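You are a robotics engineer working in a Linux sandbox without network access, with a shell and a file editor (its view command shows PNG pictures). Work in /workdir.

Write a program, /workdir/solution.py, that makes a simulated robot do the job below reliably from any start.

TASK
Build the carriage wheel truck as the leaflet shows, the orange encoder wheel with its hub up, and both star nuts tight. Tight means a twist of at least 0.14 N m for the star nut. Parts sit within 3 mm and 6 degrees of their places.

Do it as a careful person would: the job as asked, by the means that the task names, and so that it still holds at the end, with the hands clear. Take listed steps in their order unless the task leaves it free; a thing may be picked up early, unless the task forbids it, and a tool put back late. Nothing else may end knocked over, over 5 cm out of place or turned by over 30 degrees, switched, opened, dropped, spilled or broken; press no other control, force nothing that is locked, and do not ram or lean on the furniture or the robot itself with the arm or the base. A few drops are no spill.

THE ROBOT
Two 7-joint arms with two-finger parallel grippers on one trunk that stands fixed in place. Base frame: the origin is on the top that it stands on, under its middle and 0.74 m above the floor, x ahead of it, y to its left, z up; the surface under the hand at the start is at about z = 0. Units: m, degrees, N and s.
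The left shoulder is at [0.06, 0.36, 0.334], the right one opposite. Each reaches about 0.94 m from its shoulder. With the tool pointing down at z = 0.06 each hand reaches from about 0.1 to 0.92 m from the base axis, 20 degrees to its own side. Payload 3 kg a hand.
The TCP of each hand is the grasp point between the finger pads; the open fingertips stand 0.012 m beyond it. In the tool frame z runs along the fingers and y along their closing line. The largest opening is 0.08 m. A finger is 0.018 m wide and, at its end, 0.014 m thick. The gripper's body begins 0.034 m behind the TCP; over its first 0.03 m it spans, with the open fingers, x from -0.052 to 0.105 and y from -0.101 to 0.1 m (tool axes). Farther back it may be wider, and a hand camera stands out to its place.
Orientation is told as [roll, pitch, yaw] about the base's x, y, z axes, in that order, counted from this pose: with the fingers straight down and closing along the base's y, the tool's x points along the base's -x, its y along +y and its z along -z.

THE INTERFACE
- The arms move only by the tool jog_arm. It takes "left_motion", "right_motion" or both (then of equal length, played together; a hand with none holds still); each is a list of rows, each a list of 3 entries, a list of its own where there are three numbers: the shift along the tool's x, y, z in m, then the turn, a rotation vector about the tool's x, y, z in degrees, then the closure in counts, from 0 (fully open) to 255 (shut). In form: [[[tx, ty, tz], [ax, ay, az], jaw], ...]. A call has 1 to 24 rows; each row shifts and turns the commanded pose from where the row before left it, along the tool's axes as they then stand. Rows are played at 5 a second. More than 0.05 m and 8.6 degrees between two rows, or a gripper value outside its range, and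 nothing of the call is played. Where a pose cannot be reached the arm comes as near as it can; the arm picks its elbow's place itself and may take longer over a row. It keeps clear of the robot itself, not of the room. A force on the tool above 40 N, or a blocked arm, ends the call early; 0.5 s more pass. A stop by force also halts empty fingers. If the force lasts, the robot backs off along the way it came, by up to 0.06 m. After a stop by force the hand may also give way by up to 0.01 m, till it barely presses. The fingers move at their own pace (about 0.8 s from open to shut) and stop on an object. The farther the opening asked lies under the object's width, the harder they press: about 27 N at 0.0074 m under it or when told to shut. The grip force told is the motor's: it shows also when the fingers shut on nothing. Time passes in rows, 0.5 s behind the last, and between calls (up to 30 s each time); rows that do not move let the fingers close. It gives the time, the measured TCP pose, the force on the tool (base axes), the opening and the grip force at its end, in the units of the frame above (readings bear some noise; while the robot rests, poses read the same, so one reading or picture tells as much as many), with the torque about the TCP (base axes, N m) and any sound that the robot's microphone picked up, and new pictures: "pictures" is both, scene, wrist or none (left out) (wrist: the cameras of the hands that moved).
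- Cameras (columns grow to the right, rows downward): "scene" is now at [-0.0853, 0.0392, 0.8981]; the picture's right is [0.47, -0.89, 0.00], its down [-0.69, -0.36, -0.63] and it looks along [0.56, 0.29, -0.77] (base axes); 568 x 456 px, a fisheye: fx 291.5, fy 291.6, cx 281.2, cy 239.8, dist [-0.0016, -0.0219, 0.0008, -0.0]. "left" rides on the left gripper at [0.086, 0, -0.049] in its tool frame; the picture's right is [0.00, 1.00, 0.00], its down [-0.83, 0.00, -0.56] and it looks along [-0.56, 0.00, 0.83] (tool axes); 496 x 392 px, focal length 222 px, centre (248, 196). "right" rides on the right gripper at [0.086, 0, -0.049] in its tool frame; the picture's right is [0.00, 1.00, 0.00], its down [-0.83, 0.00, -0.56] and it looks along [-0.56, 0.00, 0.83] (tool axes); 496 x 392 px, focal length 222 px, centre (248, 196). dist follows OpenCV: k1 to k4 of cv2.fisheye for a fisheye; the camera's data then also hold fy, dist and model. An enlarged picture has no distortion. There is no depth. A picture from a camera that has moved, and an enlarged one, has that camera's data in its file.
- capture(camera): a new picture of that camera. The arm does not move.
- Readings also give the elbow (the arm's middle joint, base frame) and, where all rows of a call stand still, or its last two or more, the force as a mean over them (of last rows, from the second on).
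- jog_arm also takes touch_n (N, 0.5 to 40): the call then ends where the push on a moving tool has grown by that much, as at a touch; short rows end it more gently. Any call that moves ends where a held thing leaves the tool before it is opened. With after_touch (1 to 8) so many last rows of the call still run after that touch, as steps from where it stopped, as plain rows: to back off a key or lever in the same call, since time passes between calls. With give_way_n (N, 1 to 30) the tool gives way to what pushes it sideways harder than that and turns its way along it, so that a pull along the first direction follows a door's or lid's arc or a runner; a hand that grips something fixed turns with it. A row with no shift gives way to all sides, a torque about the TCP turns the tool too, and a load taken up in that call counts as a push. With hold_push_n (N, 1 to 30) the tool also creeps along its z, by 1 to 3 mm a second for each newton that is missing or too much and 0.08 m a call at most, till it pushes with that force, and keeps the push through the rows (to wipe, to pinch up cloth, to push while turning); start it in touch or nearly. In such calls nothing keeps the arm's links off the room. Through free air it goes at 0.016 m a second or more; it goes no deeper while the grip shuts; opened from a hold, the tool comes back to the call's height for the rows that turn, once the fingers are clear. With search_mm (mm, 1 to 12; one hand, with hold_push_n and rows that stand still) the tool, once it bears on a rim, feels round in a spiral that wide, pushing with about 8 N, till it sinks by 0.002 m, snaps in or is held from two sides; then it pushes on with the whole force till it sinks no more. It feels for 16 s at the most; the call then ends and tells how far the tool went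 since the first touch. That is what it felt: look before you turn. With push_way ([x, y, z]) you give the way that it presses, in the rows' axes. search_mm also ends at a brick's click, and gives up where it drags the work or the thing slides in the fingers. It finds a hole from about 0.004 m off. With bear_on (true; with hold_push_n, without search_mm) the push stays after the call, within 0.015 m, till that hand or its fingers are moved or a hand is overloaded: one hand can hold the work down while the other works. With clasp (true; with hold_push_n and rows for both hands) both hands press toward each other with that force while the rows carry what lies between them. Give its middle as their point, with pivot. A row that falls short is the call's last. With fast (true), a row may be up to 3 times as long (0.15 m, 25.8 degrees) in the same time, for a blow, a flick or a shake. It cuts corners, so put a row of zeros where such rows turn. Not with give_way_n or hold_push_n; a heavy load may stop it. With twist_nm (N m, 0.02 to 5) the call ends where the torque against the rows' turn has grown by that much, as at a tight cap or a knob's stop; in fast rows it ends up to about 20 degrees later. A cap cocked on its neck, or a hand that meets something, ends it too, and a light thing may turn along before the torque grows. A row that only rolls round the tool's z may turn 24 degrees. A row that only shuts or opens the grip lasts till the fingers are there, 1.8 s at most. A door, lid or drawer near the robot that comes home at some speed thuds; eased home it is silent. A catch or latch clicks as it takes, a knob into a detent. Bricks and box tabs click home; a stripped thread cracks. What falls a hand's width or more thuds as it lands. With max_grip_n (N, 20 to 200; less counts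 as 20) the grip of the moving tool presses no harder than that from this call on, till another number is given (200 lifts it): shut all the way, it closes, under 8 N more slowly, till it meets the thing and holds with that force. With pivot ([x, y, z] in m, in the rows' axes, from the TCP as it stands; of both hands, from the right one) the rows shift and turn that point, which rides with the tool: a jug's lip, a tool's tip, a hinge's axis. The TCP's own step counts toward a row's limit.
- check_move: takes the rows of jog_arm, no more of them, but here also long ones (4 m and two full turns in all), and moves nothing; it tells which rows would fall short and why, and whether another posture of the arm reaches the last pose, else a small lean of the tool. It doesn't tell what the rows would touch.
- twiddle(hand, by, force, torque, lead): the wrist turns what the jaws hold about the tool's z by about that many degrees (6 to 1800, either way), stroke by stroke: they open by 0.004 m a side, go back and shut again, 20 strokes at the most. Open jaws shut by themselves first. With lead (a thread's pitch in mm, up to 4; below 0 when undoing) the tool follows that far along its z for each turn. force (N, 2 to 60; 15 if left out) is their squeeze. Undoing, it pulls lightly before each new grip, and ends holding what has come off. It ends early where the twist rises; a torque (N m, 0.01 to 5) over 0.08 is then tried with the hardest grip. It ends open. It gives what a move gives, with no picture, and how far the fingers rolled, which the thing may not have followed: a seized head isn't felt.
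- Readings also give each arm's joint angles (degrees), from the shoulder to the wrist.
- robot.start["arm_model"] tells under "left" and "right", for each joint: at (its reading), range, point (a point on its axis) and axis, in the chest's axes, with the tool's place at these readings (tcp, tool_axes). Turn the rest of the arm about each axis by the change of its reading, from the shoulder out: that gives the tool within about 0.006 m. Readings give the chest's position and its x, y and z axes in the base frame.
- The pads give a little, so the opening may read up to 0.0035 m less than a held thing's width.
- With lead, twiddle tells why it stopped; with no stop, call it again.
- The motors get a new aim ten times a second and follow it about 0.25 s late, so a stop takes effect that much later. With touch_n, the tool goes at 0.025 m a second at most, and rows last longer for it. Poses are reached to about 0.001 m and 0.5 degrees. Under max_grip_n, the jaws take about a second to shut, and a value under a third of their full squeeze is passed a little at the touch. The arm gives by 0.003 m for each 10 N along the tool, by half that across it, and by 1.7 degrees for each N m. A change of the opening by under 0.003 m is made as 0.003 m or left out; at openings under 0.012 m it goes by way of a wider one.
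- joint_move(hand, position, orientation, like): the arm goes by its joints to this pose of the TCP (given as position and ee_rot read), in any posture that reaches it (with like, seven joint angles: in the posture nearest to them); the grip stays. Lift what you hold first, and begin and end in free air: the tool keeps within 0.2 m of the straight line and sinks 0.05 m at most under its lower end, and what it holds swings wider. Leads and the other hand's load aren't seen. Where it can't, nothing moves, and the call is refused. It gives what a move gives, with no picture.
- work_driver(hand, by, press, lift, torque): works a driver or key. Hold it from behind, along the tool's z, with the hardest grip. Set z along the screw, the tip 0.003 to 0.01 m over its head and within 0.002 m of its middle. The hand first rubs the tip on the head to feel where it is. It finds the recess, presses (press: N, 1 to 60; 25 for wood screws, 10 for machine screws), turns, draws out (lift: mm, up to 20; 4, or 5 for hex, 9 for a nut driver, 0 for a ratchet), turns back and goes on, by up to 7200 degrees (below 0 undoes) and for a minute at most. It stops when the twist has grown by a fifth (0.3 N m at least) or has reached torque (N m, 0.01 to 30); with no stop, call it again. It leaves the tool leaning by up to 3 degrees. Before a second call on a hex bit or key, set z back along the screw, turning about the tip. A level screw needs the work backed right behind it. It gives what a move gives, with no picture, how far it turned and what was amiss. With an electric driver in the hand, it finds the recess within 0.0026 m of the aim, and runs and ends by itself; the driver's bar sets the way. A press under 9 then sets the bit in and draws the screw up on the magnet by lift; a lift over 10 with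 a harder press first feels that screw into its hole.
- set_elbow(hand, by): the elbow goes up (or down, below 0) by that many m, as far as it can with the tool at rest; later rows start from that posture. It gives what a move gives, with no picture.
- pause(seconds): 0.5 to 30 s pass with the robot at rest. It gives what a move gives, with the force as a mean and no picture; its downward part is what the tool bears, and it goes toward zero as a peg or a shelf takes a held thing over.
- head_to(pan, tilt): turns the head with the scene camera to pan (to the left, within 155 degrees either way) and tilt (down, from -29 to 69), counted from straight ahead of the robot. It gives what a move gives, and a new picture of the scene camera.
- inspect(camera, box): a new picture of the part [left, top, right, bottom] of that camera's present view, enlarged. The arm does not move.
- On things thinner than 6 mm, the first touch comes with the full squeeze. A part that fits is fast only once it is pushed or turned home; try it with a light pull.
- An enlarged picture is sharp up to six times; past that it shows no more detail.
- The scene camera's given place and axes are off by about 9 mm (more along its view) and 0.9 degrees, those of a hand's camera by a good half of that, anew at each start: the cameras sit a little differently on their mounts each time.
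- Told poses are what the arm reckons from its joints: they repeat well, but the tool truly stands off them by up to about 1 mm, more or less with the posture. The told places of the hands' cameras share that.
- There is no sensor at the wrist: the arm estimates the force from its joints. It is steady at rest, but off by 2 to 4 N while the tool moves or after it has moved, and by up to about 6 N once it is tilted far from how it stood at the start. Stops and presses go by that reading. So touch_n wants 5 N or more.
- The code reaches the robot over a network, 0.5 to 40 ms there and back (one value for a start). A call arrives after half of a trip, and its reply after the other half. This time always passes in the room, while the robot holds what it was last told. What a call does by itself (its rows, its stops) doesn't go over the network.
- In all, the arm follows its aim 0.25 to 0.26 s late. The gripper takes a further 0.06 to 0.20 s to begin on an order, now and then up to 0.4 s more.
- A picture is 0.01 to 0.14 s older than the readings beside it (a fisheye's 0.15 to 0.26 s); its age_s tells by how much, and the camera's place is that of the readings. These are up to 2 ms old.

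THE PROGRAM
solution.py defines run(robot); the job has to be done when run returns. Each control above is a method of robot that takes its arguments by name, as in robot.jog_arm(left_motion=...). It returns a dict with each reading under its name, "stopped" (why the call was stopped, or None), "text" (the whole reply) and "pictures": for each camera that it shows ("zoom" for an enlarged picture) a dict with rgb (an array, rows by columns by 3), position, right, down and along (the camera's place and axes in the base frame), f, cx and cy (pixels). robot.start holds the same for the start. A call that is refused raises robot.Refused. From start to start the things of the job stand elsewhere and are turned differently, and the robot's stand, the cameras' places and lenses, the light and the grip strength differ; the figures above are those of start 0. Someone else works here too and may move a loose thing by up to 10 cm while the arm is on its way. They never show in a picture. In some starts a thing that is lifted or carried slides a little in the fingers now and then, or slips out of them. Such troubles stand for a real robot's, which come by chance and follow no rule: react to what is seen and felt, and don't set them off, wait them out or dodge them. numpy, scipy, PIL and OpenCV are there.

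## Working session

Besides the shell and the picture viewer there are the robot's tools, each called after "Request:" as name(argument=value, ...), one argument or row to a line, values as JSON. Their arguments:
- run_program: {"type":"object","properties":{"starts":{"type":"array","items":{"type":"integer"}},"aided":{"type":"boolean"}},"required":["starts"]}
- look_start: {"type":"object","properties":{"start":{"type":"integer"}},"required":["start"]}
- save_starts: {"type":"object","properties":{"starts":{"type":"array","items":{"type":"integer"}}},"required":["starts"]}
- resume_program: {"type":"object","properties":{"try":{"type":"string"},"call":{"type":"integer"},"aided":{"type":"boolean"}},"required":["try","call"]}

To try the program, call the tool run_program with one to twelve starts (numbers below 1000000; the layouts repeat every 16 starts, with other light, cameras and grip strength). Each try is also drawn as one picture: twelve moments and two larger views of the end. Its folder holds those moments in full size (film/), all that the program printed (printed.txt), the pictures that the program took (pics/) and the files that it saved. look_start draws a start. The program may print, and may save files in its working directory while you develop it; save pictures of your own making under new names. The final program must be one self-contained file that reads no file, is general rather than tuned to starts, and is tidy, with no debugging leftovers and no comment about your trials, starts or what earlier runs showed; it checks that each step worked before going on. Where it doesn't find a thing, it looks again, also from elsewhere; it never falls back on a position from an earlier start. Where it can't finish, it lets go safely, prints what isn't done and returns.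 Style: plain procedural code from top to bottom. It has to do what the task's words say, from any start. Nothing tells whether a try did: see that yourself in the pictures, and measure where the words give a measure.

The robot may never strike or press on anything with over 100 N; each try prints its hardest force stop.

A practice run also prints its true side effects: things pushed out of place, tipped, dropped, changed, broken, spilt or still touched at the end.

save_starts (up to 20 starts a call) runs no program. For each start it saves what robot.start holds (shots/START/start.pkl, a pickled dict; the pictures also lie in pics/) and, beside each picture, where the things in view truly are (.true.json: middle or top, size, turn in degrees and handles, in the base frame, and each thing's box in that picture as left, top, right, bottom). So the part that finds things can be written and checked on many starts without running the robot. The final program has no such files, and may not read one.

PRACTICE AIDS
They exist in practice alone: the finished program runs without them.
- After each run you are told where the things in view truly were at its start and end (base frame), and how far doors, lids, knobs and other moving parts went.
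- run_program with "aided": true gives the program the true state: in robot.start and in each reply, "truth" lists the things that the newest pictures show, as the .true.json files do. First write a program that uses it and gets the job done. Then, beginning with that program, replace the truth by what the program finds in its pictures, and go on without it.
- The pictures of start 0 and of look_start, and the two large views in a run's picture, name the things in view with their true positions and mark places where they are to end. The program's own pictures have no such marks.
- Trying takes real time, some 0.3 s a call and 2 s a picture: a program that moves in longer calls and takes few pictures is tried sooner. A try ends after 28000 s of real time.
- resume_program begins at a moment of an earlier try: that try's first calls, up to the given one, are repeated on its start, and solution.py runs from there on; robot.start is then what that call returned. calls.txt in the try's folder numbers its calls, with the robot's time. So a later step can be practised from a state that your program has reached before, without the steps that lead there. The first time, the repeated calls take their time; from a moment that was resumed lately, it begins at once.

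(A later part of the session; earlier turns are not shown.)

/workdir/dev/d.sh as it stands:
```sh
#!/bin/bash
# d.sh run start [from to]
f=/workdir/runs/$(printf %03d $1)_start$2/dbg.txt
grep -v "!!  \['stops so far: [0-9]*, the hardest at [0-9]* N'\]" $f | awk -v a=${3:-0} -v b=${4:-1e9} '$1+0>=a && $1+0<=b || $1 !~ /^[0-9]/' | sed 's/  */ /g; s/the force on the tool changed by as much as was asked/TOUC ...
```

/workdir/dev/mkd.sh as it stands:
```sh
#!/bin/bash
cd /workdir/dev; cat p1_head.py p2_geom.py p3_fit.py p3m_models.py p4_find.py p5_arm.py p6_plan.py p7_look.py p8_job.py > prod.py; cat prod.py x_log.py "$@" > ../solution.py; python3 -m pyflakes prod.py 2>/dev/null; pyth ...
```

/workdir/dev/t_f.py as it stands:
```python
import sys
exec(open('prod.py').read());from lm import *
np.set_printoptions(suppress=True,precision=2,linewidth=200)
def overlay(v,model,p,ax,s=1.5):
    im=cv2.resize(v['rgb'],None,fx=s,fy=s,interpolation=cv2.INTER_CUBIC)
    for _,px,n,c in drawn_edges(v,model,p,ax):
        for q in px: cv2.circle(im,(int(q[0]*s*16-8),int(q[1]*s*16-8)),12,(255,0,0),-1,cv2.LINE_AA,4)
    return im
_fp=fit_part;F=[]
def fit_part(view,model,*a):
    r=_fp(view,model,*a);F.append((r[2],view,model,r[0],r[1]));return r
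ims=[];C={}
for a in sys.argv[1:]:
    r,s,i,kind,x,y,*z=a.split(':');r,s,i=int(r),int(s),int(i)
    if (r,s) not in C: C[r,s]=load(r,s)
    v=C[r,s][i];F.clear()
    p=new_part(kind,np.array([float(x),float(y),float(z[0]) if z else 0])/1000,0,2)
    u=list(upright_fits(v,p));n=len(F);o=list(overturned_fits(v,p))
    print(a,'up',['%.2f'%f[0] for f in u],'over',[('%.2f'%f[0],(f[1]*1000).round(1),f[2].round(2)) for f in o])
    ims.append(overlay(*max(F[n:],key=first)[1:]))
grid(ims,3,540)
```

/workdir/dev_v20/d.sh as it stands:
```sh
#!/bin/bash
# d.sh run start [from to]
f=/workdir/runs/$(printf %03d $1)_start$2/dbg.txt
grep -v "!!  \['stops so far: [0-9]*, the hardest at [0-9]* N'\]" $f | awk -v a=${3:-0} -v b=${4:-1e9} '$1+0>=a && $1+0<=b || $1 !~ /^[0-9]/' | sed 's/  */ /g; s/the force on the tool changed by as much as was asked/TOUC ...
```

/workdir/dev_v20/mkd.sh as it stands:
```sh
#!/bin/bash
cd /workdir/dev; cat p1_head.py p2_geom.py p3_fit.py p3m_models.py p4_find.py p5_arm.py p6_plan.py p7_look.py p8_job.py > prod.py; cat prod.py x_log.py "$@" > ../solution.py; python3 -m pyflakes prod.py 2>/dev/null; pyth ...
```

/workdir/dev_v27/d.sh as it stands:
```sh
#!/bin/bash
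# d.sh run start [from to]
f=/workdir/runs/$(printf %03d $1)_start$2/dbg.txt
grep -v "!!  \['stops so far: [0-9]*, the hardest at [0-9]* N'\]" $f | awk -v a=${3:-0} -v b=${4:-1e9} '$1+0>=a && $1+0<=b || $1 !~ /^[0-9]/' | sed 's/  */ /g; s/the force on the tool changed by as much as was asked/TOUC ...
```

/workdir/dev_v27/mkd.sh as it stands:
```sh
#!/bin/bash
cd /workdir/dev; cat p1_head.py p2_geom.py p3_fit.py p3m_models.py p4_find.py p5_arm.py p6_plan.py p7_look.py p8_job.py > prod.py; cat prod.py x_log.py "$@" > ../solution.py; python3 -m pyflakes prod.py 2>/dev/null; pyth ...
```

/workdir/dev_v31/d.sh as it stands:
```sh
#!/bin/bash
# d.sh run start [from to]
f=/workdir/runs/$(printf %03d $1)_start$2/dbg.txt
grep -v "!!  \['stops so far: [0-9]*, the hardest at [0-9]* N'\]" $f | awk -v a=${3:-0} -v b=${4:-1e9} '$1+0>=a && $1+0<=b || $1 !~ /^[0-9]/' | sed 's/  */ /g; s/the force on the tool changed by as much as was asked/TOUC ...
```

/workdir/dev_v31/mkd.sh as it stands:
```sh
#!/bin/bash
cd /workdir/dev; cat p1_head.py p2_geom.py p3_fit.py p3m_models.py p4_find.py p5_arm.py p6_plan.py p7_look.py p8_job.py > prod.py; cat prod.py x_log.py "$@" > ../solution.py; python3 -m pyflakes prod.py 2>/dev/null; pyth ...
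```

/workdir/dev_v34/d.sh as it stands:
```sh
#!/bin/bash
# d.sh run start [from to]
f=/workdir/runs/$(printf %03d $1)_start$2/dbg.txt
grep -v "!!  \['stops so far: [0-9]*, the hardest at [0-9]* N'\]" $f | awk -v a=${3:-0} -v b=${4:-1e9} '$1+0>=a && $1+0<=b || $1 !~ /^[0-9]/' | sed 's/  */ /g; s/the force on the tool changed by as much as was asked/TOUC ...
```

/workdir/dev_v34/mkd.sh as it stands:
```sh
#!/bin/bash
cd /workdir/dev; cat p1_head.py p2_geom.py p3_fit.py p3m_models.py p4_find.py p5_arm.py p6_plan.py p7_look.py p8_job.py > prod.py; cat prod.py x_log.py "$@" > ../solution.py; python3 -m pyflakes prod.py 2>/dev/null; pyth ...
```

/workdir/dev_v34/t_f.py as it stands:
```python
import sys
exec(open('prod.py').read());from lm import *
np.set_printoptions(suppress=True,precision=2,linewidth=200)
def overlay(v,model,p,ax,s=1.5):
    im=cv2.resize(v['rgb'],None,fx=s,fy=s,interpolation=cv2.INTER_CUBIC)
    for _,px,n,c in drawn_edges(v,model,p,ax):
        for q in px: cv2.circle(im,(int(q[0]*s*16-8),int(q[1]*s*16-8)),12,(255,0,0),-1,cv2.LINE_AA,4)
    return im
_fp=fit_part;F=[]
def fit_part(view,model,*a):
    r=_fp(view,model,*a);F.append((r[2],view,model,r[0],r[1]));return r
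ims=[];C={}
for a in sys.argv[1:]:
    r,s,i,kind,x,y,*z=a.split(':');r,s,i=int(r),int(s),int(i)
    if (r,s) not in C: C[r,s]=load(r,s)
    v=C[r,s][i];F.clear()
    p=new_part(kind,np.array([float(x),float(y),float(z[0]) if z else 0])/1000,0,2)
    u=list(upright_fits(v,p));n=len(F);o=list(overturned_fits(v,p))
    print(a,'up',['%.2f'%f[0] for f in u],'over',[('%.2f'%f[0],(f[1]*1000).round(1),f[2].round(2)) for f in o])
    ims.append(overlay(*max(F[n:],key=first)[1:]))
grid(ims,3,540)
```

```bash
cd /workdir/dev; export OMP_NUM_THREADS=1; python3 t_f.py 34:55:77:encoder:233:-178.3 34:55:78:encoder:232:-176 34:55:81:encoder:270:-175 34:50:71:encoder:381.2:-203.1 34:50:43:encoder:195.9:-222.3 34:48:56:encoder:173:-70 34:55:47:encoder:423:-219.3 34:48:53:encoder:339.3:-212.7 34:48:88:encoder:344:-153.9
```

```text
34:55:77:encoder:233:-178.3 up ['0.13', '0.11', '0.07', '0.14', '0.07'] over [('0.83', array([ 230. , -177.2,   18. ]), array([-0.73,  0.69, -0.  ])), ('0.22', array([ 228.2, -175.5,   18.1]), array([-0.46,  0.65, -0.6 ])), ('0.14', array([ 230.1, -178.2,   19.4]), array([-0., -0., -1.]))]
34:55:78:encoder:232:-176 up ['0.17', '0.12', '0.21'] over [('0.82', array([ 230.6, -177.5,   17.9]), array([-0.74,  0.68,  0.  ])), ('0.44', array([ 229.5, -176.7,   17.9]), array([ 0.64, -0.48, -0.6 ])), ('0.12', array([ 228.1, -176.3,   19.5]), array([-0., -0., -1.]))]
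34:55:81:encoder:270:-175 up ['0.38', '0.72', '0.72', '0.42', '0.32'] over [('0.15', array([ 267. , -175.4,   18.4]), array([ 0.99,  0.17, -0.  ])), ('0.48', array([ 269.3, -174.9,   17.8]), array([ 0.77, -0.21, -0.6 ])), ('0.99', array([ 268. , -175.2,   19.5]), array([ 0.,  0., -1.]))]
34:50:71:encoder:381.2:-203.1 up ['0.18', '0.28', '0.32', '0.59'] over [('0.22', array([ 372. , -205.3,   18.3]), array([ 1.  , -0.01, -0.  ])), ('0.76', array([ 375.5, -205.6,   17.8]), array([ 0.79,  0.12, -0.6 ])), ('0.28', array([ 370.6, -207.4,   19.4]), array([ 0., -0., -1.]))]
34:50:43:encoder:195.9:-222.3 up ['0.17', '0.14', '0.12', '0.22', '0.21'] over [('0.33', array([ 186.3, -210.6,   18.3]), array([-0.36, -0.93, -0.  ])), ('0.78', array([ 195.2, -223.8,   17.8]), array([ 0.79, -0.15, -0.6 ])), ('0.28', array([ 192.8, -223.7,   19.4]), array([-0.,  0., -1.]))]
34:48:56:encoder:173:-70 up ['0.96'] over [('0.19', array([169.9, -74.5,  18.3]), array([0.48, 0.88, 0.  ])), ('0.41', array([170.8, -72.6,  18.1]), array([ 0.77,  0.21, -0.6 ])), ('0.33', array([171.8, -70.4,  19.4]), array([ 0.,  0., -1.]))]
34:55:47:encoder:423:-219.3 up ['0.17', '0.15', '0.21', '0.54', '0.54'] over [('0.20', array([ 417.4, -220.4,   18.4]), array([ 0.97,  0.22, -0.  ])), ('0.78', array([ 422.3, -221. ,   17.7]), array([-0.44,  0.67, -0.6 ])), ('0.21', array([ 424.2, -226.5,   19.5]), array([ 0., -0., -1.]))]
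34:48:53:encoder:339.3:-212.7 up ['0.27', '0.16', '0.19', '0.44', '0.44'] over [('0.40', array([ 338.8, -212.6,   18.2]), array([-0.02, -1.  ,  0.  ])), ('0.83', array([ 338.9, -212.2,   17.6]), array([ 0.1 , -0.79, -0.6 ])), ('0.17', array([ 338.6, -222.3,   19.4]), array([ 0., -0., -1.]))]
34:48:88:encoder:344:-153.9 up ['0.86', '0.26'] over [('0.16', array([ 334.5, -156.2,   18.4]), array([ 0.76,  0.65, -0.  ])), ('0.43', array([ 336.5, -154.7,   18.1]), array([ 0.03,  0.8 , -0.6 ])), ('0.39', array([ 338.3, -153.1,   19.5]), array([ 0.,  0., -1.]))]
```

View /workdir/pics/m.png

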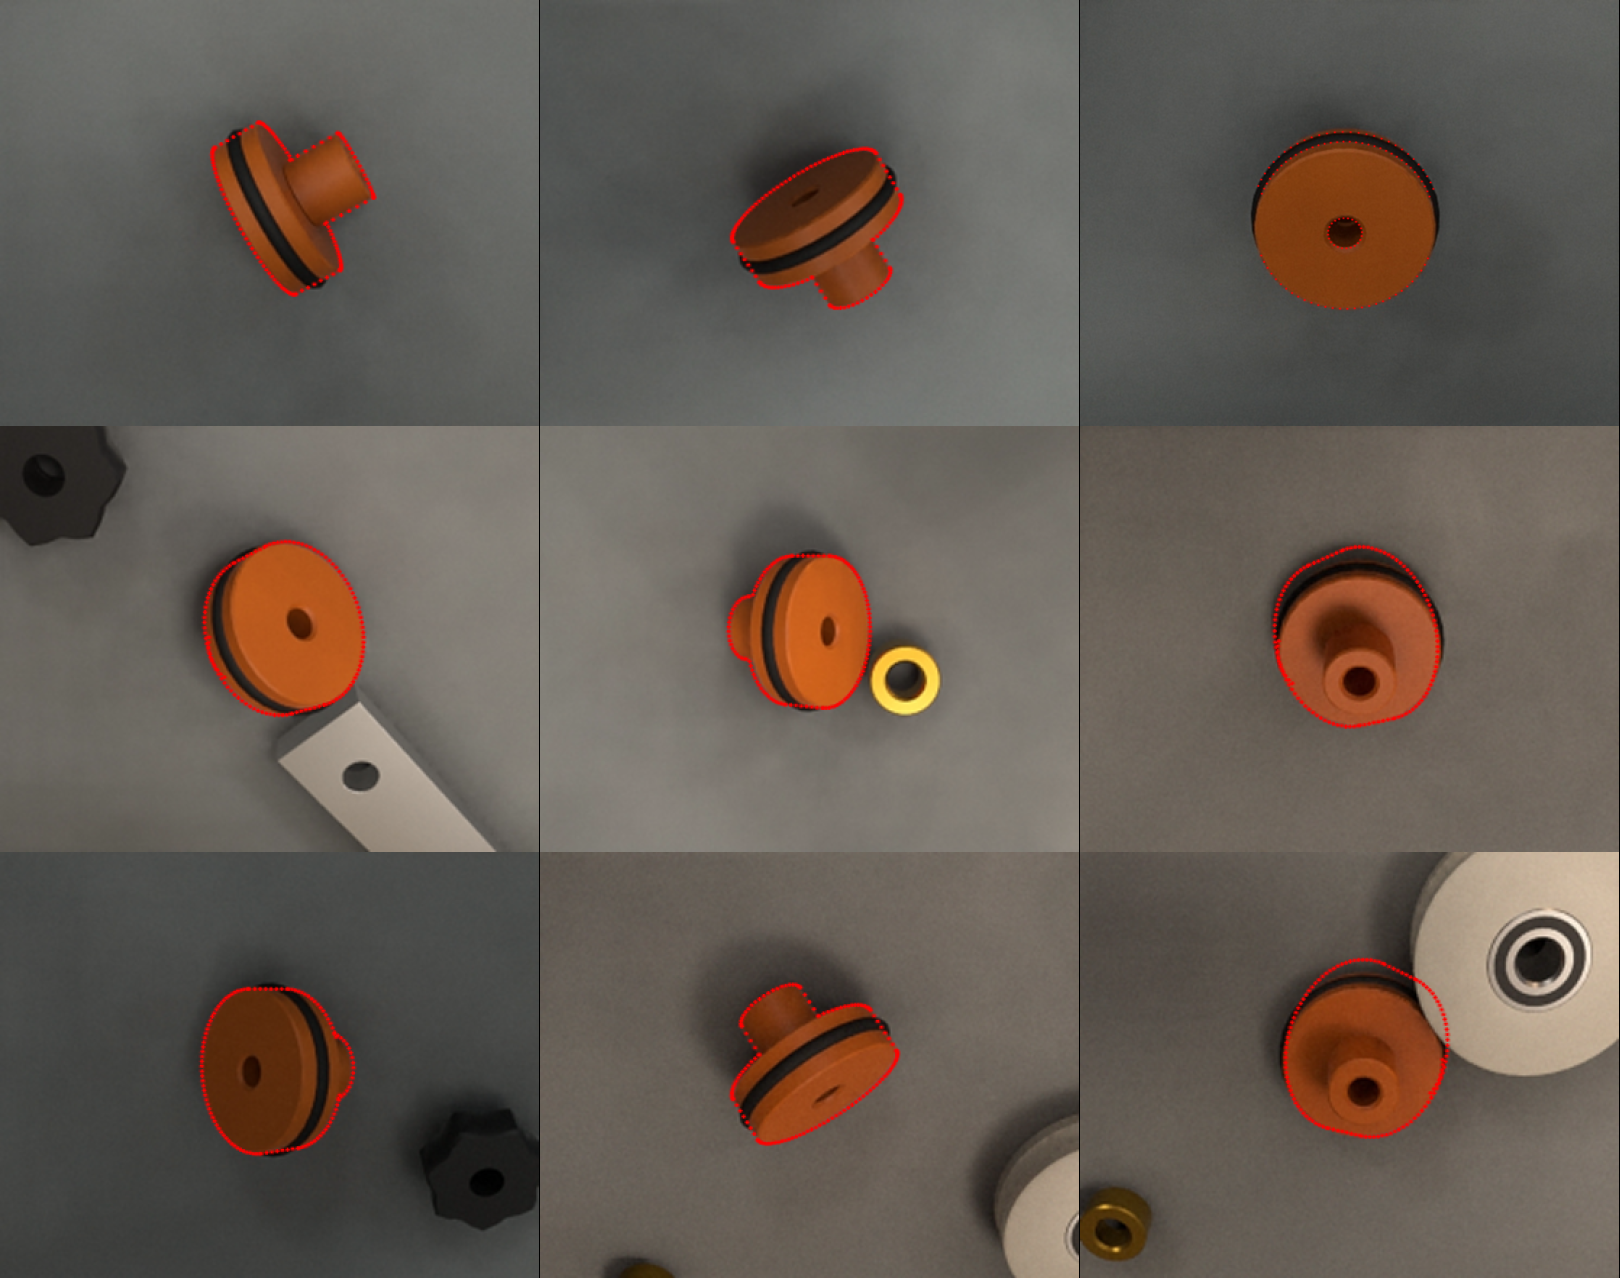

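```bash
cd /workdir/dev; ./mkd.sh; tail -5 ../solution.py
```

```text
1792 prod.py
    except Exception: DBG.append(traceback.format_exc());raise
    finally:
        builtins.print('real %.0f cpu %.0f pics %d checks %d calls %d elbow %.2f'%(time.time()-t0,time.process_time(),len(LOG),ST['checks'],ST['calls'],ST.get('low',9)))
        for v in LOG: v['rgb']=cv2.imencode('.jpg',v['rgb'],[1,97,cv2.IMWRITE_JPEG_SAMPLING_FACTOR,cv2.IMWRITE_JPEG_SAMPLING_FACTOR_444])[1]
        pickle.dump(LOG,open('log.pkl','wb'));open('dbg.txt','w').write('\n'.join(DBG)+'\n')
```

Request:
run_program(
  starts=[60,61,62,63,64,65,66,67,68,69,70,71],
)

```text
start 60: the program ran to its end; ended at 1060 s after 916 calls; force stops 0; side effects: none; picture: runs/035_start60/film.png
truly, at the start (base frame, m): truck plate middle [0.339, 0.179, 0.038], turned -90.0 degrees; grooved wheel middle [0.321, -0.02, 0.009], turned -20.0 degrees; grooved wheel middle [0.373, -0.174, 0.009], turned 130.0 degrees; encoder wheel middle [0.265, -0.296, 0.013], turned 74.0 degrees; keeper bar middle [0.464, 0.173, 0.005], turned -94.0 degrees; star nut middle [0.382, 0.38, 0.008], turned -13.0 degrees; star nut middle [0.194, -0.137, 0.008], turned 176.0 degrees; leaflet middle [0.645, 0.145, 0.133], turned -92.0 degrees
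truly, at the end (base frame, m): truck plate middle [0.338, 0.18, 0.038], turned -90.0 degrees; grooved wheel middle [0.338, 0.1, 0.033], turned -25.0 degrees; grooved wheel middle [0.338, 0.26, 0.033], turned 174.0 degrees; keeper bar middle [0.338, 0.18, 0.057], turned -90.0 degrees; star nut middle [0.338, 0.1, 0.071], turned -45.0 degrees; star nut middle [0.338, 0.26, 0.071], turned -172.0 degrees
80 Trouble: the spacer is no longer there.
422 Trouble: the bar has slipped out of the fingers.
1060 The truck is built and both star nuts are tight.
real 1253 cpu 75 pics 168 checks 99 calls 916 elbow 0.40

start 61: the program ran to its end; ended at 973 s after 822 calls; force stops 0; side effects: none; picture: runs/035_start61/film.png
truly, at the start (base frame, m): truck plate middle [0.27, -0.023, 0.038], turned -88.0 degrees; grooved wheel middle [0.387, 0.122, 0.009], turned -180.0 degrees; brass spacer middle [0.428, -0.195, 0.005], turned -180.0 degrees; grooved wheel middle [0.154, 0.019, 0.009], turned -131.0 degrees; encoder wheel middle [0.398, -0.259, 0.013], turned -172.0 degrees; keeper bar middle [0.412, -0.064, 0.005], turned -77.0 degrees; star nut middle [0.307, 0.352, 0.008], turned 7.0 degrees; star nut middle [0.357, -0.42, 0.008], turned 146.0 degrees; leaflet middle [0.64, -0.039, 0.133], turned -90.0 degrees
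truly, at the end (base frame, m): truck plate middle [0.269, -0.023, 0.038], turned -89.0 degrees; brass spacer middle [0.271, -0.103, 0.047], turned -83.0 degrees; grooved wheel middle [0.271, -0.103, 0.033], turned 177.0 degrees; grooved wheel middle [0.267, 0.056, 0.033], turned -82.0 degrees; encoder wheel middle [0.269, -0.023, 0.039], turned -131.0 degrees; keeper bar middle [0.268, -0.023, 0.057], turned -89.0 degrees; star nut middle [0.267, 0.057, 0.071], turned -2.0 degrees; star nut middle [0.271, -0.103, 0.071], turned -152.0 degrees
973 The truck is built and both star nuts are tight.
real 1122 cpu 50 pics 150 checks 64 calls 822 elbow 0.38

start 62: the program ran to its end; ended at 1028 s after 874 calls; force stops 0; side effects: none; picture: runs/035_start62/film.png
truly, at the start (base frame, m): truck plate middle [0.201, 0.013, 0.038], turned 18.0 degrees; brass spacer middle [0.363, 0.075, 0.005], turned -55.0 degrees; grooved wheel middle [0.362, 0.205, 0.009], turned -163.0 degrees; brass spacer middle [0.408, 0.065, 0.005], turned 58.0 degrees; brass spacer middle [0.438, 0.007, 0.005], turned -97.0 degrees; grooved wheel middle [0.124, -0.146, 0.009], turned 127.0 degrees; encoder wheel middle [0.22, -0.125, 0.013], turned 105.0 degrees; keeper bar middle [0.315, -0.219, 0.005], turned -114.0 degrees; star nut middle [0.3, 0.382, 0.008], turned 114.0 degrees; star nut middle [0.462, -0.194, 0.008], turned 175.0 degrees; leaflet middle [0.639, 0.105, 0.133], turned -96.0 degrees
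truly, at the end (base frame, m): truck plate middle [0.207, 0.018, 0.038], turned 19.0 degrees; grooved wheel middle [0.131, -0.008, 0.033], turned 70.0 degrees; grooved wheel middle [0.282, 0.044, 0.033], turned 170.0 degrees; encoder wheel middle [0.206, 0.018, 0.039], turned -168.0 degrees; keeper bar middle [0.206, 0.017, 0.057], turned -161.0 degrees; star nut middle [0.282, 0.044, 0.071], turned -35.0 degrees; star nut middle [0.131, -0.009, 0.071], turned 143.0 degrees
871 Trouble: the nut is not to be seen.
1028 The truck is built and both star nuts are tight.
real 1267 cpu 70 pics 154 checks 80 calls 874 elbow 0.50

start 63: the program ran to its end; ended at 1219 s after 1009 calls; force stops 0; side effects: none; picture: runs/035_start63/film.png
truly, at the start (base frame, m): truck plate middle [0.295, 0.163, 0.038], turned -86.0 degrees; brass spacer middle [0.389, 0.278, 0.005], turned 10.0 degrees; grooved wheel middle [0.128, 0.076, 0.009], turned 109.0 degrees; grooved wheel middle [0.421, -0.241, 0.009], turned -76.0 degrees; encoder wheel middle [0.283, -0.085, 0.013], turned 116.0 degrees; keeper bar middle [0.403, 0.089, 0.005], turned -104.0 degrees; star nut middle [0.395, 0.344, 0.008], turned -48.0 degrees; star nut middle [0.124, -0.094, 0.008], turned 54.0 degrees; leaflet middle [0.609, 0.081, 0.133], turned -94.0 degrees
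truly, at the end (base frame, m): truck plate middle [0.295, 0.163, 0.038], turned -87.0 degrees; grooved wheel middle [0.29, 0.243, 0.033], turned 123.0 degrees; grooved wheel middle [0.3, 0.084, 0.033], turned -67.0 degrees; encoder wheel middle [0.295, 0.164, 0.039], turned 130.0 degrees; keeper bar middle [0.295, 0.164, 0.057], turned -86.0 degrees; star nut middle [0.3, 0.083, 0.071], turned 178.0 degrees; star nut middle [0.291, 0.243, 0.071], turned 115.0 degrees
126 Trouble: the arm fell short.
482 Trouble: the nut has slipped out of the fingers.
1219 The truck is built and both star nuts are tight.
real 1445 cpu 122 pics 178 checks 138 calls 1009 elbow 0.36

start 64: the program ran to its end; ended at 1028 s after 865 calls; force stops 0; side effects: none; picture: runs/035_start64/film.png
truly, at the start (base frame, m): truck plate middle [0.318, 0.087, 0.038], turned -88.0 degrees; grooved wheel middle [0.435, 0.226, 0.009], turned 141.0 degrees; brass spacer middle [0.42, -0.176, 0.005], turned 131.0 degrees; brass spacer middle [0.501, -0.175, 0.005], turned -76.0 degrees; grooved wheel middle [0.3, -0.136, 0.009], turned -40.0 degrees; encoder wheel middle [0.282, -0.368, 0.013], turned 124.0 degrees; keeper bar middle [0.446, -0.015, 0.005], turned 113.0 degrees; star nut middle [0.193, 0.124, 0.008], turned 74.0 degrees; star nut middle [0.139, 0.008, 0.008], turned -166.0 degrees; leaflet middle [0.619, 0.202, 0.133], turned -89.0 degrees
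truly, at the end (base frame, m): truck plate middle [0.316, 0.086, 0.038], turned -89.0 degrees; brass spacer middle [0.314, 0.166, 0.047], turned 156.0 degrees; grooved wheel middle [0.319, 0.007, 0.033], turned 78.0 degrees; brass spacer middle [0.318, 0.007, 0.047], turned -79.0 degrees; grooved wheel middle [0.315, 0.166, 0.033], turned -27.0 degrees; keeper bar middle [0.316, 0.087, 0.057], turned 92.0 degrees; star nut middle [0.314, 0.166, 0.071], turned 139.0 degrees; star nut middle [0.318, 0.006, 0.071], turned 128.0 degrees
275 Trouble: the spacer is no longer there.
1028 The truck is built and both star nuts are tight.
real 1169 cpu 50 pics 157 checks 78 calls 865 elbow 0.45

start 65: the program ran to its end; ended at 1004 s after 873 calls; force stops 0; side effects: none; picture: runs/035_start65/film.png
truly, at the start (base frame, m): truck plate middle [0.259, -0.104, 0.038], turned 47.0 degrees; brass spacer middle [0.405, -0.156, 0.005], turned -43.0 degrees; grooved wheel middle [0.168, 0.067, 0.009], turned -2.0 degrees; brass spacer middle [0.456, -0.137, 0.005], turned 37.0 degrees; brass spacer middle [0.415, -0.23, 0.005], turned 14.0 degrees; grooved wheel middle [0.352, -0.293, 0.009], turned 151.0 degrees; encoder wheel middle [0.301, -0.412, 0.013], turned -66.0 degrees; keeper bar middle [0.441, 0.01, 0.005], turned -101.0 degrees; star nut middle [0.352, 0.18, 0.008], turned 168.0 degrees; star nut middle [0.25, -0.334, 0.008], turned -177.0 degrees; leaflet middle [0.647, -0.066, 0.133], turned -89.0 degrees
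truly, at the end (base frame, m): truck plate middle [0.259, -0.103, 0.038], turned 48.0 degrees; grooved wheel middle [0.205, -0.163, 0.033], turned -8.0 degrees; grooved wheel middle [0.313, -0.044, 0.033], turned -169.0 degrees; keeper bar middle [0.259, -0.103, 0.057], turned -132.0 degrees; star nut middle [0.205, -0.162, 0.071], turned 95.0 degrees; star nut middle [0.313, -0.044, 0.071], turned 35.0 degrees; eyelet bar middle [0.42, 0.85, 0.014], turned -96.0 degrees
1004 The truck is built and both star nuts are tight.
real 1116 cpu 51 pics 157 checks 97 calls 873 elbow 0.41

start 66: the program ran to its end; ended at 1102 s after 932 calls; force stops 0; side effects: none; picture: runs/035_start66/film.png
truly, at the start (base frame, m): truck plate middle [0.281, 0.006, 0.038], turned -91.0 degrees; grooved wheel middle [0.188, 0.142, 0.009], turned 169.0 degrees; brass spacer middle [0.46, 0.106, 0.005], turned -50.0 degrees; grooved wheel middle [0.115, 0.038, 0.009], turned 149.0 degrees; encoder wheel middle [0.491, -0.345, 0.013], turned -157.0 degrees; keeper bar middle [0.373, -0.078, 0.005], turned 97.0 degrees; star nut middle [0.148, 0.209, 0.008], turned -163.0 degrees; star nut middle [0.264, -0.334, 0.008], turned -170.0 degrees; leaflet middle [0.626, 0.059, 0.133], turned -87.0 degrees
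truly, at the end (base frame, m): truck plate middle [0.28, 0.006, 0.038], turned -92.0 degrees; grooved wheel middle [0.277, -0.073, 0.033], turned 131.0 degrees; grooved wheel middle [0.283, 0.086, 0.033], turned 119.0 degrees; encoder wheel middle [0.28, 0.006, 0.039], turned -103.0 degrees; keeper bar middle [0.28, 0.005, 0.057], turned 88.0 degrees; star nut middle [0.283, 0.086, 0.071], turned -180.0 degrees; star nut middle [0.277, -0.074, 0.071], turned -113.0 degrees
461 Trouble: the nut has slipped out of the fingers.
1102 The truck is built and both star nuts are tight.
real 1262 cpu 70 pics 167 checks 102 calls 932 elbow 0.39

start 67: the program ran to its end; ended at 1138 s after 1064 calls; force stops 0; side effects: none; picture: runs/035_start67/film.png
truly, at the start (base frame, m): truck plate middle [0.175, 0.137, 0.038], turned -50.0 degrees; brass spacer middle [0.433, 0.075, 0.005], turned -69.0 degrees; brass spacer middle [0.326, 0.312, 0.005], turned 80.0 degrees; grooved wheel middle [0.464, 0.422, 0.009], turned -115.0 degrees; brass spacer middle [0.499, -0.016, 0.005], turned -173.0 degrees; grooved wheel middle [0.369, -0.143, 0.009], turned 156.0 degrees; encoder wheel middle [0.147, -0.185, 0.013], turned -91.0 degrees; keeper bar middle [0.438, 0.257, 0.005], turned -69.0 degrees; star nut middle [0.329, 0.126, 0.008], turned -162.0 degrees; star nut middle [0.23, -0.092, 0.008], turned 50.0 degrees; leaflet middle [0.646, 0.099, 0.133], turned -93.0 degrees
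truly, at the end (base frame, m): truck plate middle [0.175, 0.139, 0.038], turned -50.0 degrees; grooved wheel middle [0.227, 0.078, 0.033], turned 177.0 degrees; grooved wheel middle [0.124, 0.2, 0.033], turned -155.0 degrees; encoder wheel middle [0.175, 0.138, 0.039], turned -48.0 degrees; keeper bar middle [0.174, 0.139, 0.057], turned -50.0 degrees; star nut middle [0.227, 0.078, 0.071], turned -106.0 degrees; star nut middle [0.123, 0.2, 0.071], turned 75.0 degrees
40 Trouble: the spacer is no longer there.
356 Trouble: the stud is out of reach with this grip.
763 Trouble: the stud is out of reach with this grip.
1138 The truck is built and both star nuts are tight.
real 1372 cpu 61 pics 177 checks 167 calls 1064 elbow 0.35

start 68: the program ran to its end; ended at 1137 s after 1028 calls; force stops 0; side effects: none; picture: runs/035_start68/film.png
truly, at the start (base frame, m): truck plate middle [0.294, 0.107, 0.038], turned -92.0 degrees; grooved wheel middle [0.428, 0.263, 0.009], turned -57.0 degrees; brass spacer middle [0.384, 0.099, 0.005], turned -163.0 degrees; brass spacer middle [0.402, -0.03, 0.005], turned -6.0 degrees; grooved wheel middle [0.233, -0.112, 0.009], turned -14.0 degrees; encoder wheel middle [0.021, -0.228, 0.013], turned -81.0 degrees; keeper bar middle [0.342, -0.217, 0.005], turned -99.0 degrees; star nut middle [0.086, 0.138, 0.008], turned -134.0 degrees; star nut middle [0.139, -0.042, 0.008], turned -69.0 degrees; leaflet middle [0.555, -0.04, 0.133], turned -94.0 degrees
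truly, at the end (base frame, m): truck plate middle [0.294, 0.107, 0.038], turned -92.0 degrees; grooved wheel middle [0.292, 0.028, 0.033], turned -98.0 degrees; brass spacer middle [0.291, 0.028, 0.047], turned 91.0 degrees; grooved wheel middle [0.297, 0.187, 0.033], turned -23.0 degrees; keeper bar middle [0.295, 0.107, 0.057], turned -92.0 degrees; star nut middle [0.291, 0.027, 0.071], turned -146.0 degrees; star nut middle [0.297, 0.187, 0.071], turned -28.0 degrees
371 Trouble: the encoder is no longer there.
387 Trouble: the encoder is no longer there.
542 Trouble: the nut is no longer there.
1137 The truck is built and both star nuts are tight.
real 1263 cpu 66 pics 171 checks 185 calls 1028 elbow 0.39

start 69: the program ran to its end; ended at 1023 s after 867 calls; force stops 0; side effects: none; picture: runs/035_start69/film.png
truly, at the start (base frame, m): truck plate middle [0.239, -0.049, 0.038], turned 91.0 degrees; grooved wheel middle [0.497, 0.137, 0.009], turned -36.0 degrees; grooved wheel middle [0.281, -0.25, 0.009], turned 2.0 degrees; encoder wheel middle [0.409, -0.309, 0.013], turned -125.0 degrees; keeper bar middle [0.404, -0.019, 0.005], turned -89.0 degrees; star nut middle [0.3, 0.252, 0.008], turned -88.0 degrees; star nut middle [0.44, -0.191, 0.008], turned -120.0 degrees; leaflet middle [0.615, -0.153, 0.133], turned -79.0 degrees
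truly, at the end (base frame, m): truck plate middle [0.239, -0.049, 0.038], turned 91.0 degrees; brass spacer middle [0.237, 0.031, 0.019], turned -63.0 degrees; grooved wheel middle [0.24, -0.13, 0.033], turned -65.0 degrees; brass spacer middle [0.239, -0.129, 0.047], turned -137.0 degrees; grooved wheel middle [0.238, 0.031, 0.033], turned -3.0 degrees; encoder wheel middle [0.238, -0.05, 0.039], turned -69.0 degrees; keeper bar middle [0.238, -0.049, 0.057], turned -90.0 degrees; star nut middle [0.238, 0.031, 0.071], turned -91.0 degrees; star nut middle [0.239, -0.129, 0.071], turned -48.0 degrees
182 Trouble: the wheel is no longer there.
1022 The truck is built and both star nuts are tight.
real 1179 cpu 59 pics 161 checks 68 calls 867 elbow 0.44

start 70: the program ran to its end; ended at 1086 s after 934 calls; force stops 0; side effects: none; picture: runs/035_start70/film.png
truly, at the start (base frame, m): truck plate middle [0.3, -0.072, 0.038], turned -90.0 degrees; brass spacer middle [0.449, -0.157, 0.005], turned -98.0 degrees; grooved wheel middle [0.288, 0.132, 0.009], turned -64.0 degrees; brass spacer middle [0.491, -0.171, 0.005], turned -114.0 degrees; brass spacer middle [0.399, -0.106, 0.005], turned 52.0 degrees; grooved wheel middle [0.188, -0.126, 0.009], turned -113.0 degrees; encoder wheel middle [0.289, -0.32, 0.013], turned -85.0 degrees; keeper bar middle [0.463, 0.165, 0.005], turned 101.0 degrees; star nut middle [0.204, 0.198, 0.008], turned 128.0 degrees; star nut middle [0.324, -0.399, 0.008], turned 58.0 degrees; leaflet middle [0.649, -0.022, 0.133], turned -85.0 degrees
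truly, at the end (base frame, m): truck plate middle [0.3, -0.071, 0.038], turned -91.0 degrees; grooved wheel middle [0.299, -0.152, 0.033], turned -61.0 degrees; brass spacer middle [0.298, -0.151, 0.047], turned 108.0 degrees; grooved wheel middle [0.3, 0.008, 0.033], turned -169.0 degrees; encoder wheel middle [0.3, -0.071, 0.039], turned -15.0 degrees; keeper bar middle [0.299, -0.072, 0.057], turned 89.0 degrees; star nut middle [0.3, 0.009, 0.071], turned 109.0 degrees; star nut middle [0.299, -0.151, 0.071], turned 107.0 degrees; eyelet bar middle [0.42, 0.85, 0.014], turned -96.0 degrees
1086 The truck is built and both star nuts are tight.
real 1291 cpu 52 pics 165 checks 79 calls 934 elbow 0.43

start 71: the program ran to its end; ended at 1091 s after 932 calls; force stops 0; side effects: none; picture: runs/035_start71/film.png
truly, at the start (base frame, m): truck plate middle [0.267, 0.057, 0.038], turned -88.0 degrees; grooved wheel middle [0.405, 0.44, 0.009], turned 46.0 degrees; grooved wheel middle [0.169, -0.041, 0.009], turned -80.0 degrees; encoder wheel middle [0.305, -0.339, 0.013], turned 39.0 degrees; keeper bar middle [0.374, 0.037, 0.005], turned 73.0 degrees; star nut middle [0.406, 0.19, 0.008], turned -80.0 degrees; star nut middle [0.445, -0.21, 0.008], turned 177.0 degrees; leaflet middle [0.568, 0.163, 0.133], turned -95.0 degrees
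truly, at the end (base frame, m): truck plate middle [0.266, 0.057, 0.038], turned -87.0 degrees; grooved wheel middle [0.263, 0.137, 0.033], turned 171.0 degrees; grooved wheel middle [0.27, -0.024, 0.033], turned -140.0 degrees; encoder wheel middle [0.266, 0.057, 0.039], turned 55.0 degrees; keeper bar middle [0.266, 0.057, 0.057], turned 92.0 degrees; star nut middle [0.27, -0.023, 0.071], turned -160.0 degrees; star nut middle [0.263, 0.137, 0.071], turned 140.0 degrees
90 Trouble: the arm fell short.
163 Trouble: the wheel is no longer there.
1091 The truck is built and both star nuts are tight.
real 1275 cpu 67 pics 166 checks 96 calls 932 elbow 0.40
```

```bash
cd /workdir/dev; echo == 62; W=230 ./d.sh 35 62 780 900 | tail -40; echo == 63; W=260 ./d.sh 35 63 100 145; echo == 71;  W=260 ./d.sh 35 71 70 105
```

```text
== 62
 782.3 #724 part True nut [277.57 37.85 69.69] 28.1 v131 sh 0.86
 794.6 #731 part True nut [277.29 38.09 69.3 ] 1.7 v132 sh 0.86
 807.5 #738 part True nut [276.53 37.38 68.89] 27.0 v133 sh 0.90
 820.6 #745 part True nut [276.07 36.39 68.22] 7.2 v134 sh 0.89
 833.4 #752 part True nut [273.58 37.16 68.11] 33.5 v135 sh 0.85
 845.9 #759 part True nut [273.59 37.18 67.44] 7.1 v136 sh 0.86
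 858.6 #766 part True nut [274.51 38.77 66.9 ] 30.3 v137 sh 0.90
 871.4 #773 part False nut [277.21 38.18 66.82] 0.0 v138 sh 0.17
 871.4 #773 >>> Trouble: the nut is not to be seen.
 871.4 #773 recover
 873.2 #776 fill ('nut', 1)
 873.2 #776 tighten ('nut', 1)
 877.4 #779 goto left [224.5 -43.4 135.0 y-72.0 l0.0] of 44 checks 76 elbows [[-1, 23, 62], [-12, -56, 52]]
 878.4 #781 plate left [206.91 18.06 0.41] 19.20 v139 sh 0.47 0.47
 878.4 #782 seat nut 4.15 v140 sh 0.73
 881.4 #784 goto left [282.5 44.4 79.4 y-168.4 l0.0] of 141 checks 77 elbows [[0, 23, 63], [-12, -56, 52]]
 886.6 #790 aim [-0.16 -0.16 0.13]
 889.1 #793 part True nut [282.64 43.87 66.54] 20.8 v141 sh 0.83
== 63
 105.2 #105 aim [0.15 0.2 0.22]
 106.7 #106 lowered [291.5 242.5 83.5 y-41.9 l0.0] to 83.5
 107.7 #108 held True [ 0.84 0.04 13.7 ] lean -0.1 skew 0.00 w 0.0161 v22 sh 1.00
 110.3 #109 lowered [290.9 242.0 46.3 y-41.9 l0.0] to 47.0
 110.3 #109 let_go left
 116.8 #123 goto left [245.5 165.0 135.0 y-176.3 l0.0] of 48 checks 21 elbows [[-23, 22, 39], [-2, -37, 65]]
 117.8 #125 plate left [295.89 162.91 0.82] 93.65 v23 sh 0.84 0.84
 117.8 #126 seat spacer -1.39 v24 sh 0.64
 117.8 #126 fill ('wheel', -1)
 117.8 #126 pick ('wheel', -1)
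 117.8 #126 look_about
 125.8 #154 !! ["left hand out of reach, approached as far as the arm can: row 13 (row 13: the arm would meet the robot's body; short by 0.002 m and 4.0 degrees)"] [('[302.7 143.0 127.4 y-86.8 l15.1]', 0.064, [-1.2, 0.7, -1.1])]
 125.8 #154 >>> Trouble: the arm fell short.
 125.8 #154 recover
 126.8 #155 fill ('wheel', -1)
 126.8 #155 pick ('wheel', -1)
 126.8 #155 look_about
 132.0 #158 goto left [346.1 160.5 135.0 y3.6 l0.0] of 48 checks 48 elbows [[-11, 12, 47], [-2, -37, 65]]
 133.0 #160 plate left [295.11 162.86 0.87] 93.66 v25 sh 0.92 0.92
 136.3 #162 goto left [424.8 -237.5 14.0 y-88.6 l0.0] of 62 checks 49 elbows [[7, 5, 45], [-2, -37, 65]]
 137.4 #164 stock 26 whe(416,-242)3.1
 137.4 #165 part True wheel [ 421.05 -241.93 -0.06] -0.0 v27 sh 0.97
 140.6 #169 part True wheel [ 421.02 -241.67 -0.16] -0.0 v28 sh 0.97
 142.5 #171 aim [-0.42 0.37 0.06]
== 71
 73.7 #63 lowered [270.0 -24.1 46.3 y-91.7 l-0.2] to 47.0
 73.7 #63 let_go left
 78.7 #68 goto left [324.2 63.0 135.0 y2.2 l0.0] of 58 checks 6 elbows [[10, 31, 65], [-2, -37, 65]]
 79.8 #70 plate left [266.83 56.17 0.83] 92.16 v12 sh 0.92 0.92
 79.8 #71 seat spacer -0.23 v13 sh 0.80
 79.8 #71 fill ('spacer', 1)
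 79.8 #71 pick ('spacer', 1)
 79.8 #71 look_about
 86.5 #74 goto left [325.2 240.0 14.0 y-69.4 l0.0] of 60 checks 7 elbows [[9, 43, 65], [-2, -37, 65]]
 87.5 #76 stock 14 nut(404,196)2.9 spa(324,245)3.3
 87.5 #77 part True spacer [324.99 243.23 -0.23] 1.1 v15 sh 0.93
 90.0 #79 !! ['left hand out of reach, approached as far as the arm can: row 1 (row 1: joint 4 at its end (1 is at the shoulder); short by 0.022 m and 0.0 degrees)'] [('[325.3 243.0 70.7 y-69.4 l0.1]', 0.0297, [-0.3, 0.6, -0.1])]
 90.0 #79 >>> Trouble: the arm fell short.
 90.0 #79 recover
 92.4 #82 fill ('spacer', 1)
 92.4 #82 pick ('spacer', 1)
 92.4 #82 look_about
 97.7 #85 goto left [324.2 63.1 135.0 y2.2 l0.0] of 58 checks 9 elbows [[12, 31, 65], [-2, -37, 65]]
 98.7 #87 plate left [266.37 56. 0.81] 92.16 v16 sh 0.90 0.90
 102.1 #107 goto left [325.0 243.2 15.7 y-68.8 l15.0] of 60 checks 28 elbows [[12, 41, 65], [-2, -37, 65]]
 103.1 #109 stock 17 nut(402,201)1.9 spa(325,244)2.8
 103.1 #110 part True spacer [325.02 243.25 -0.02] 0.0 v18 sh 0.79
```

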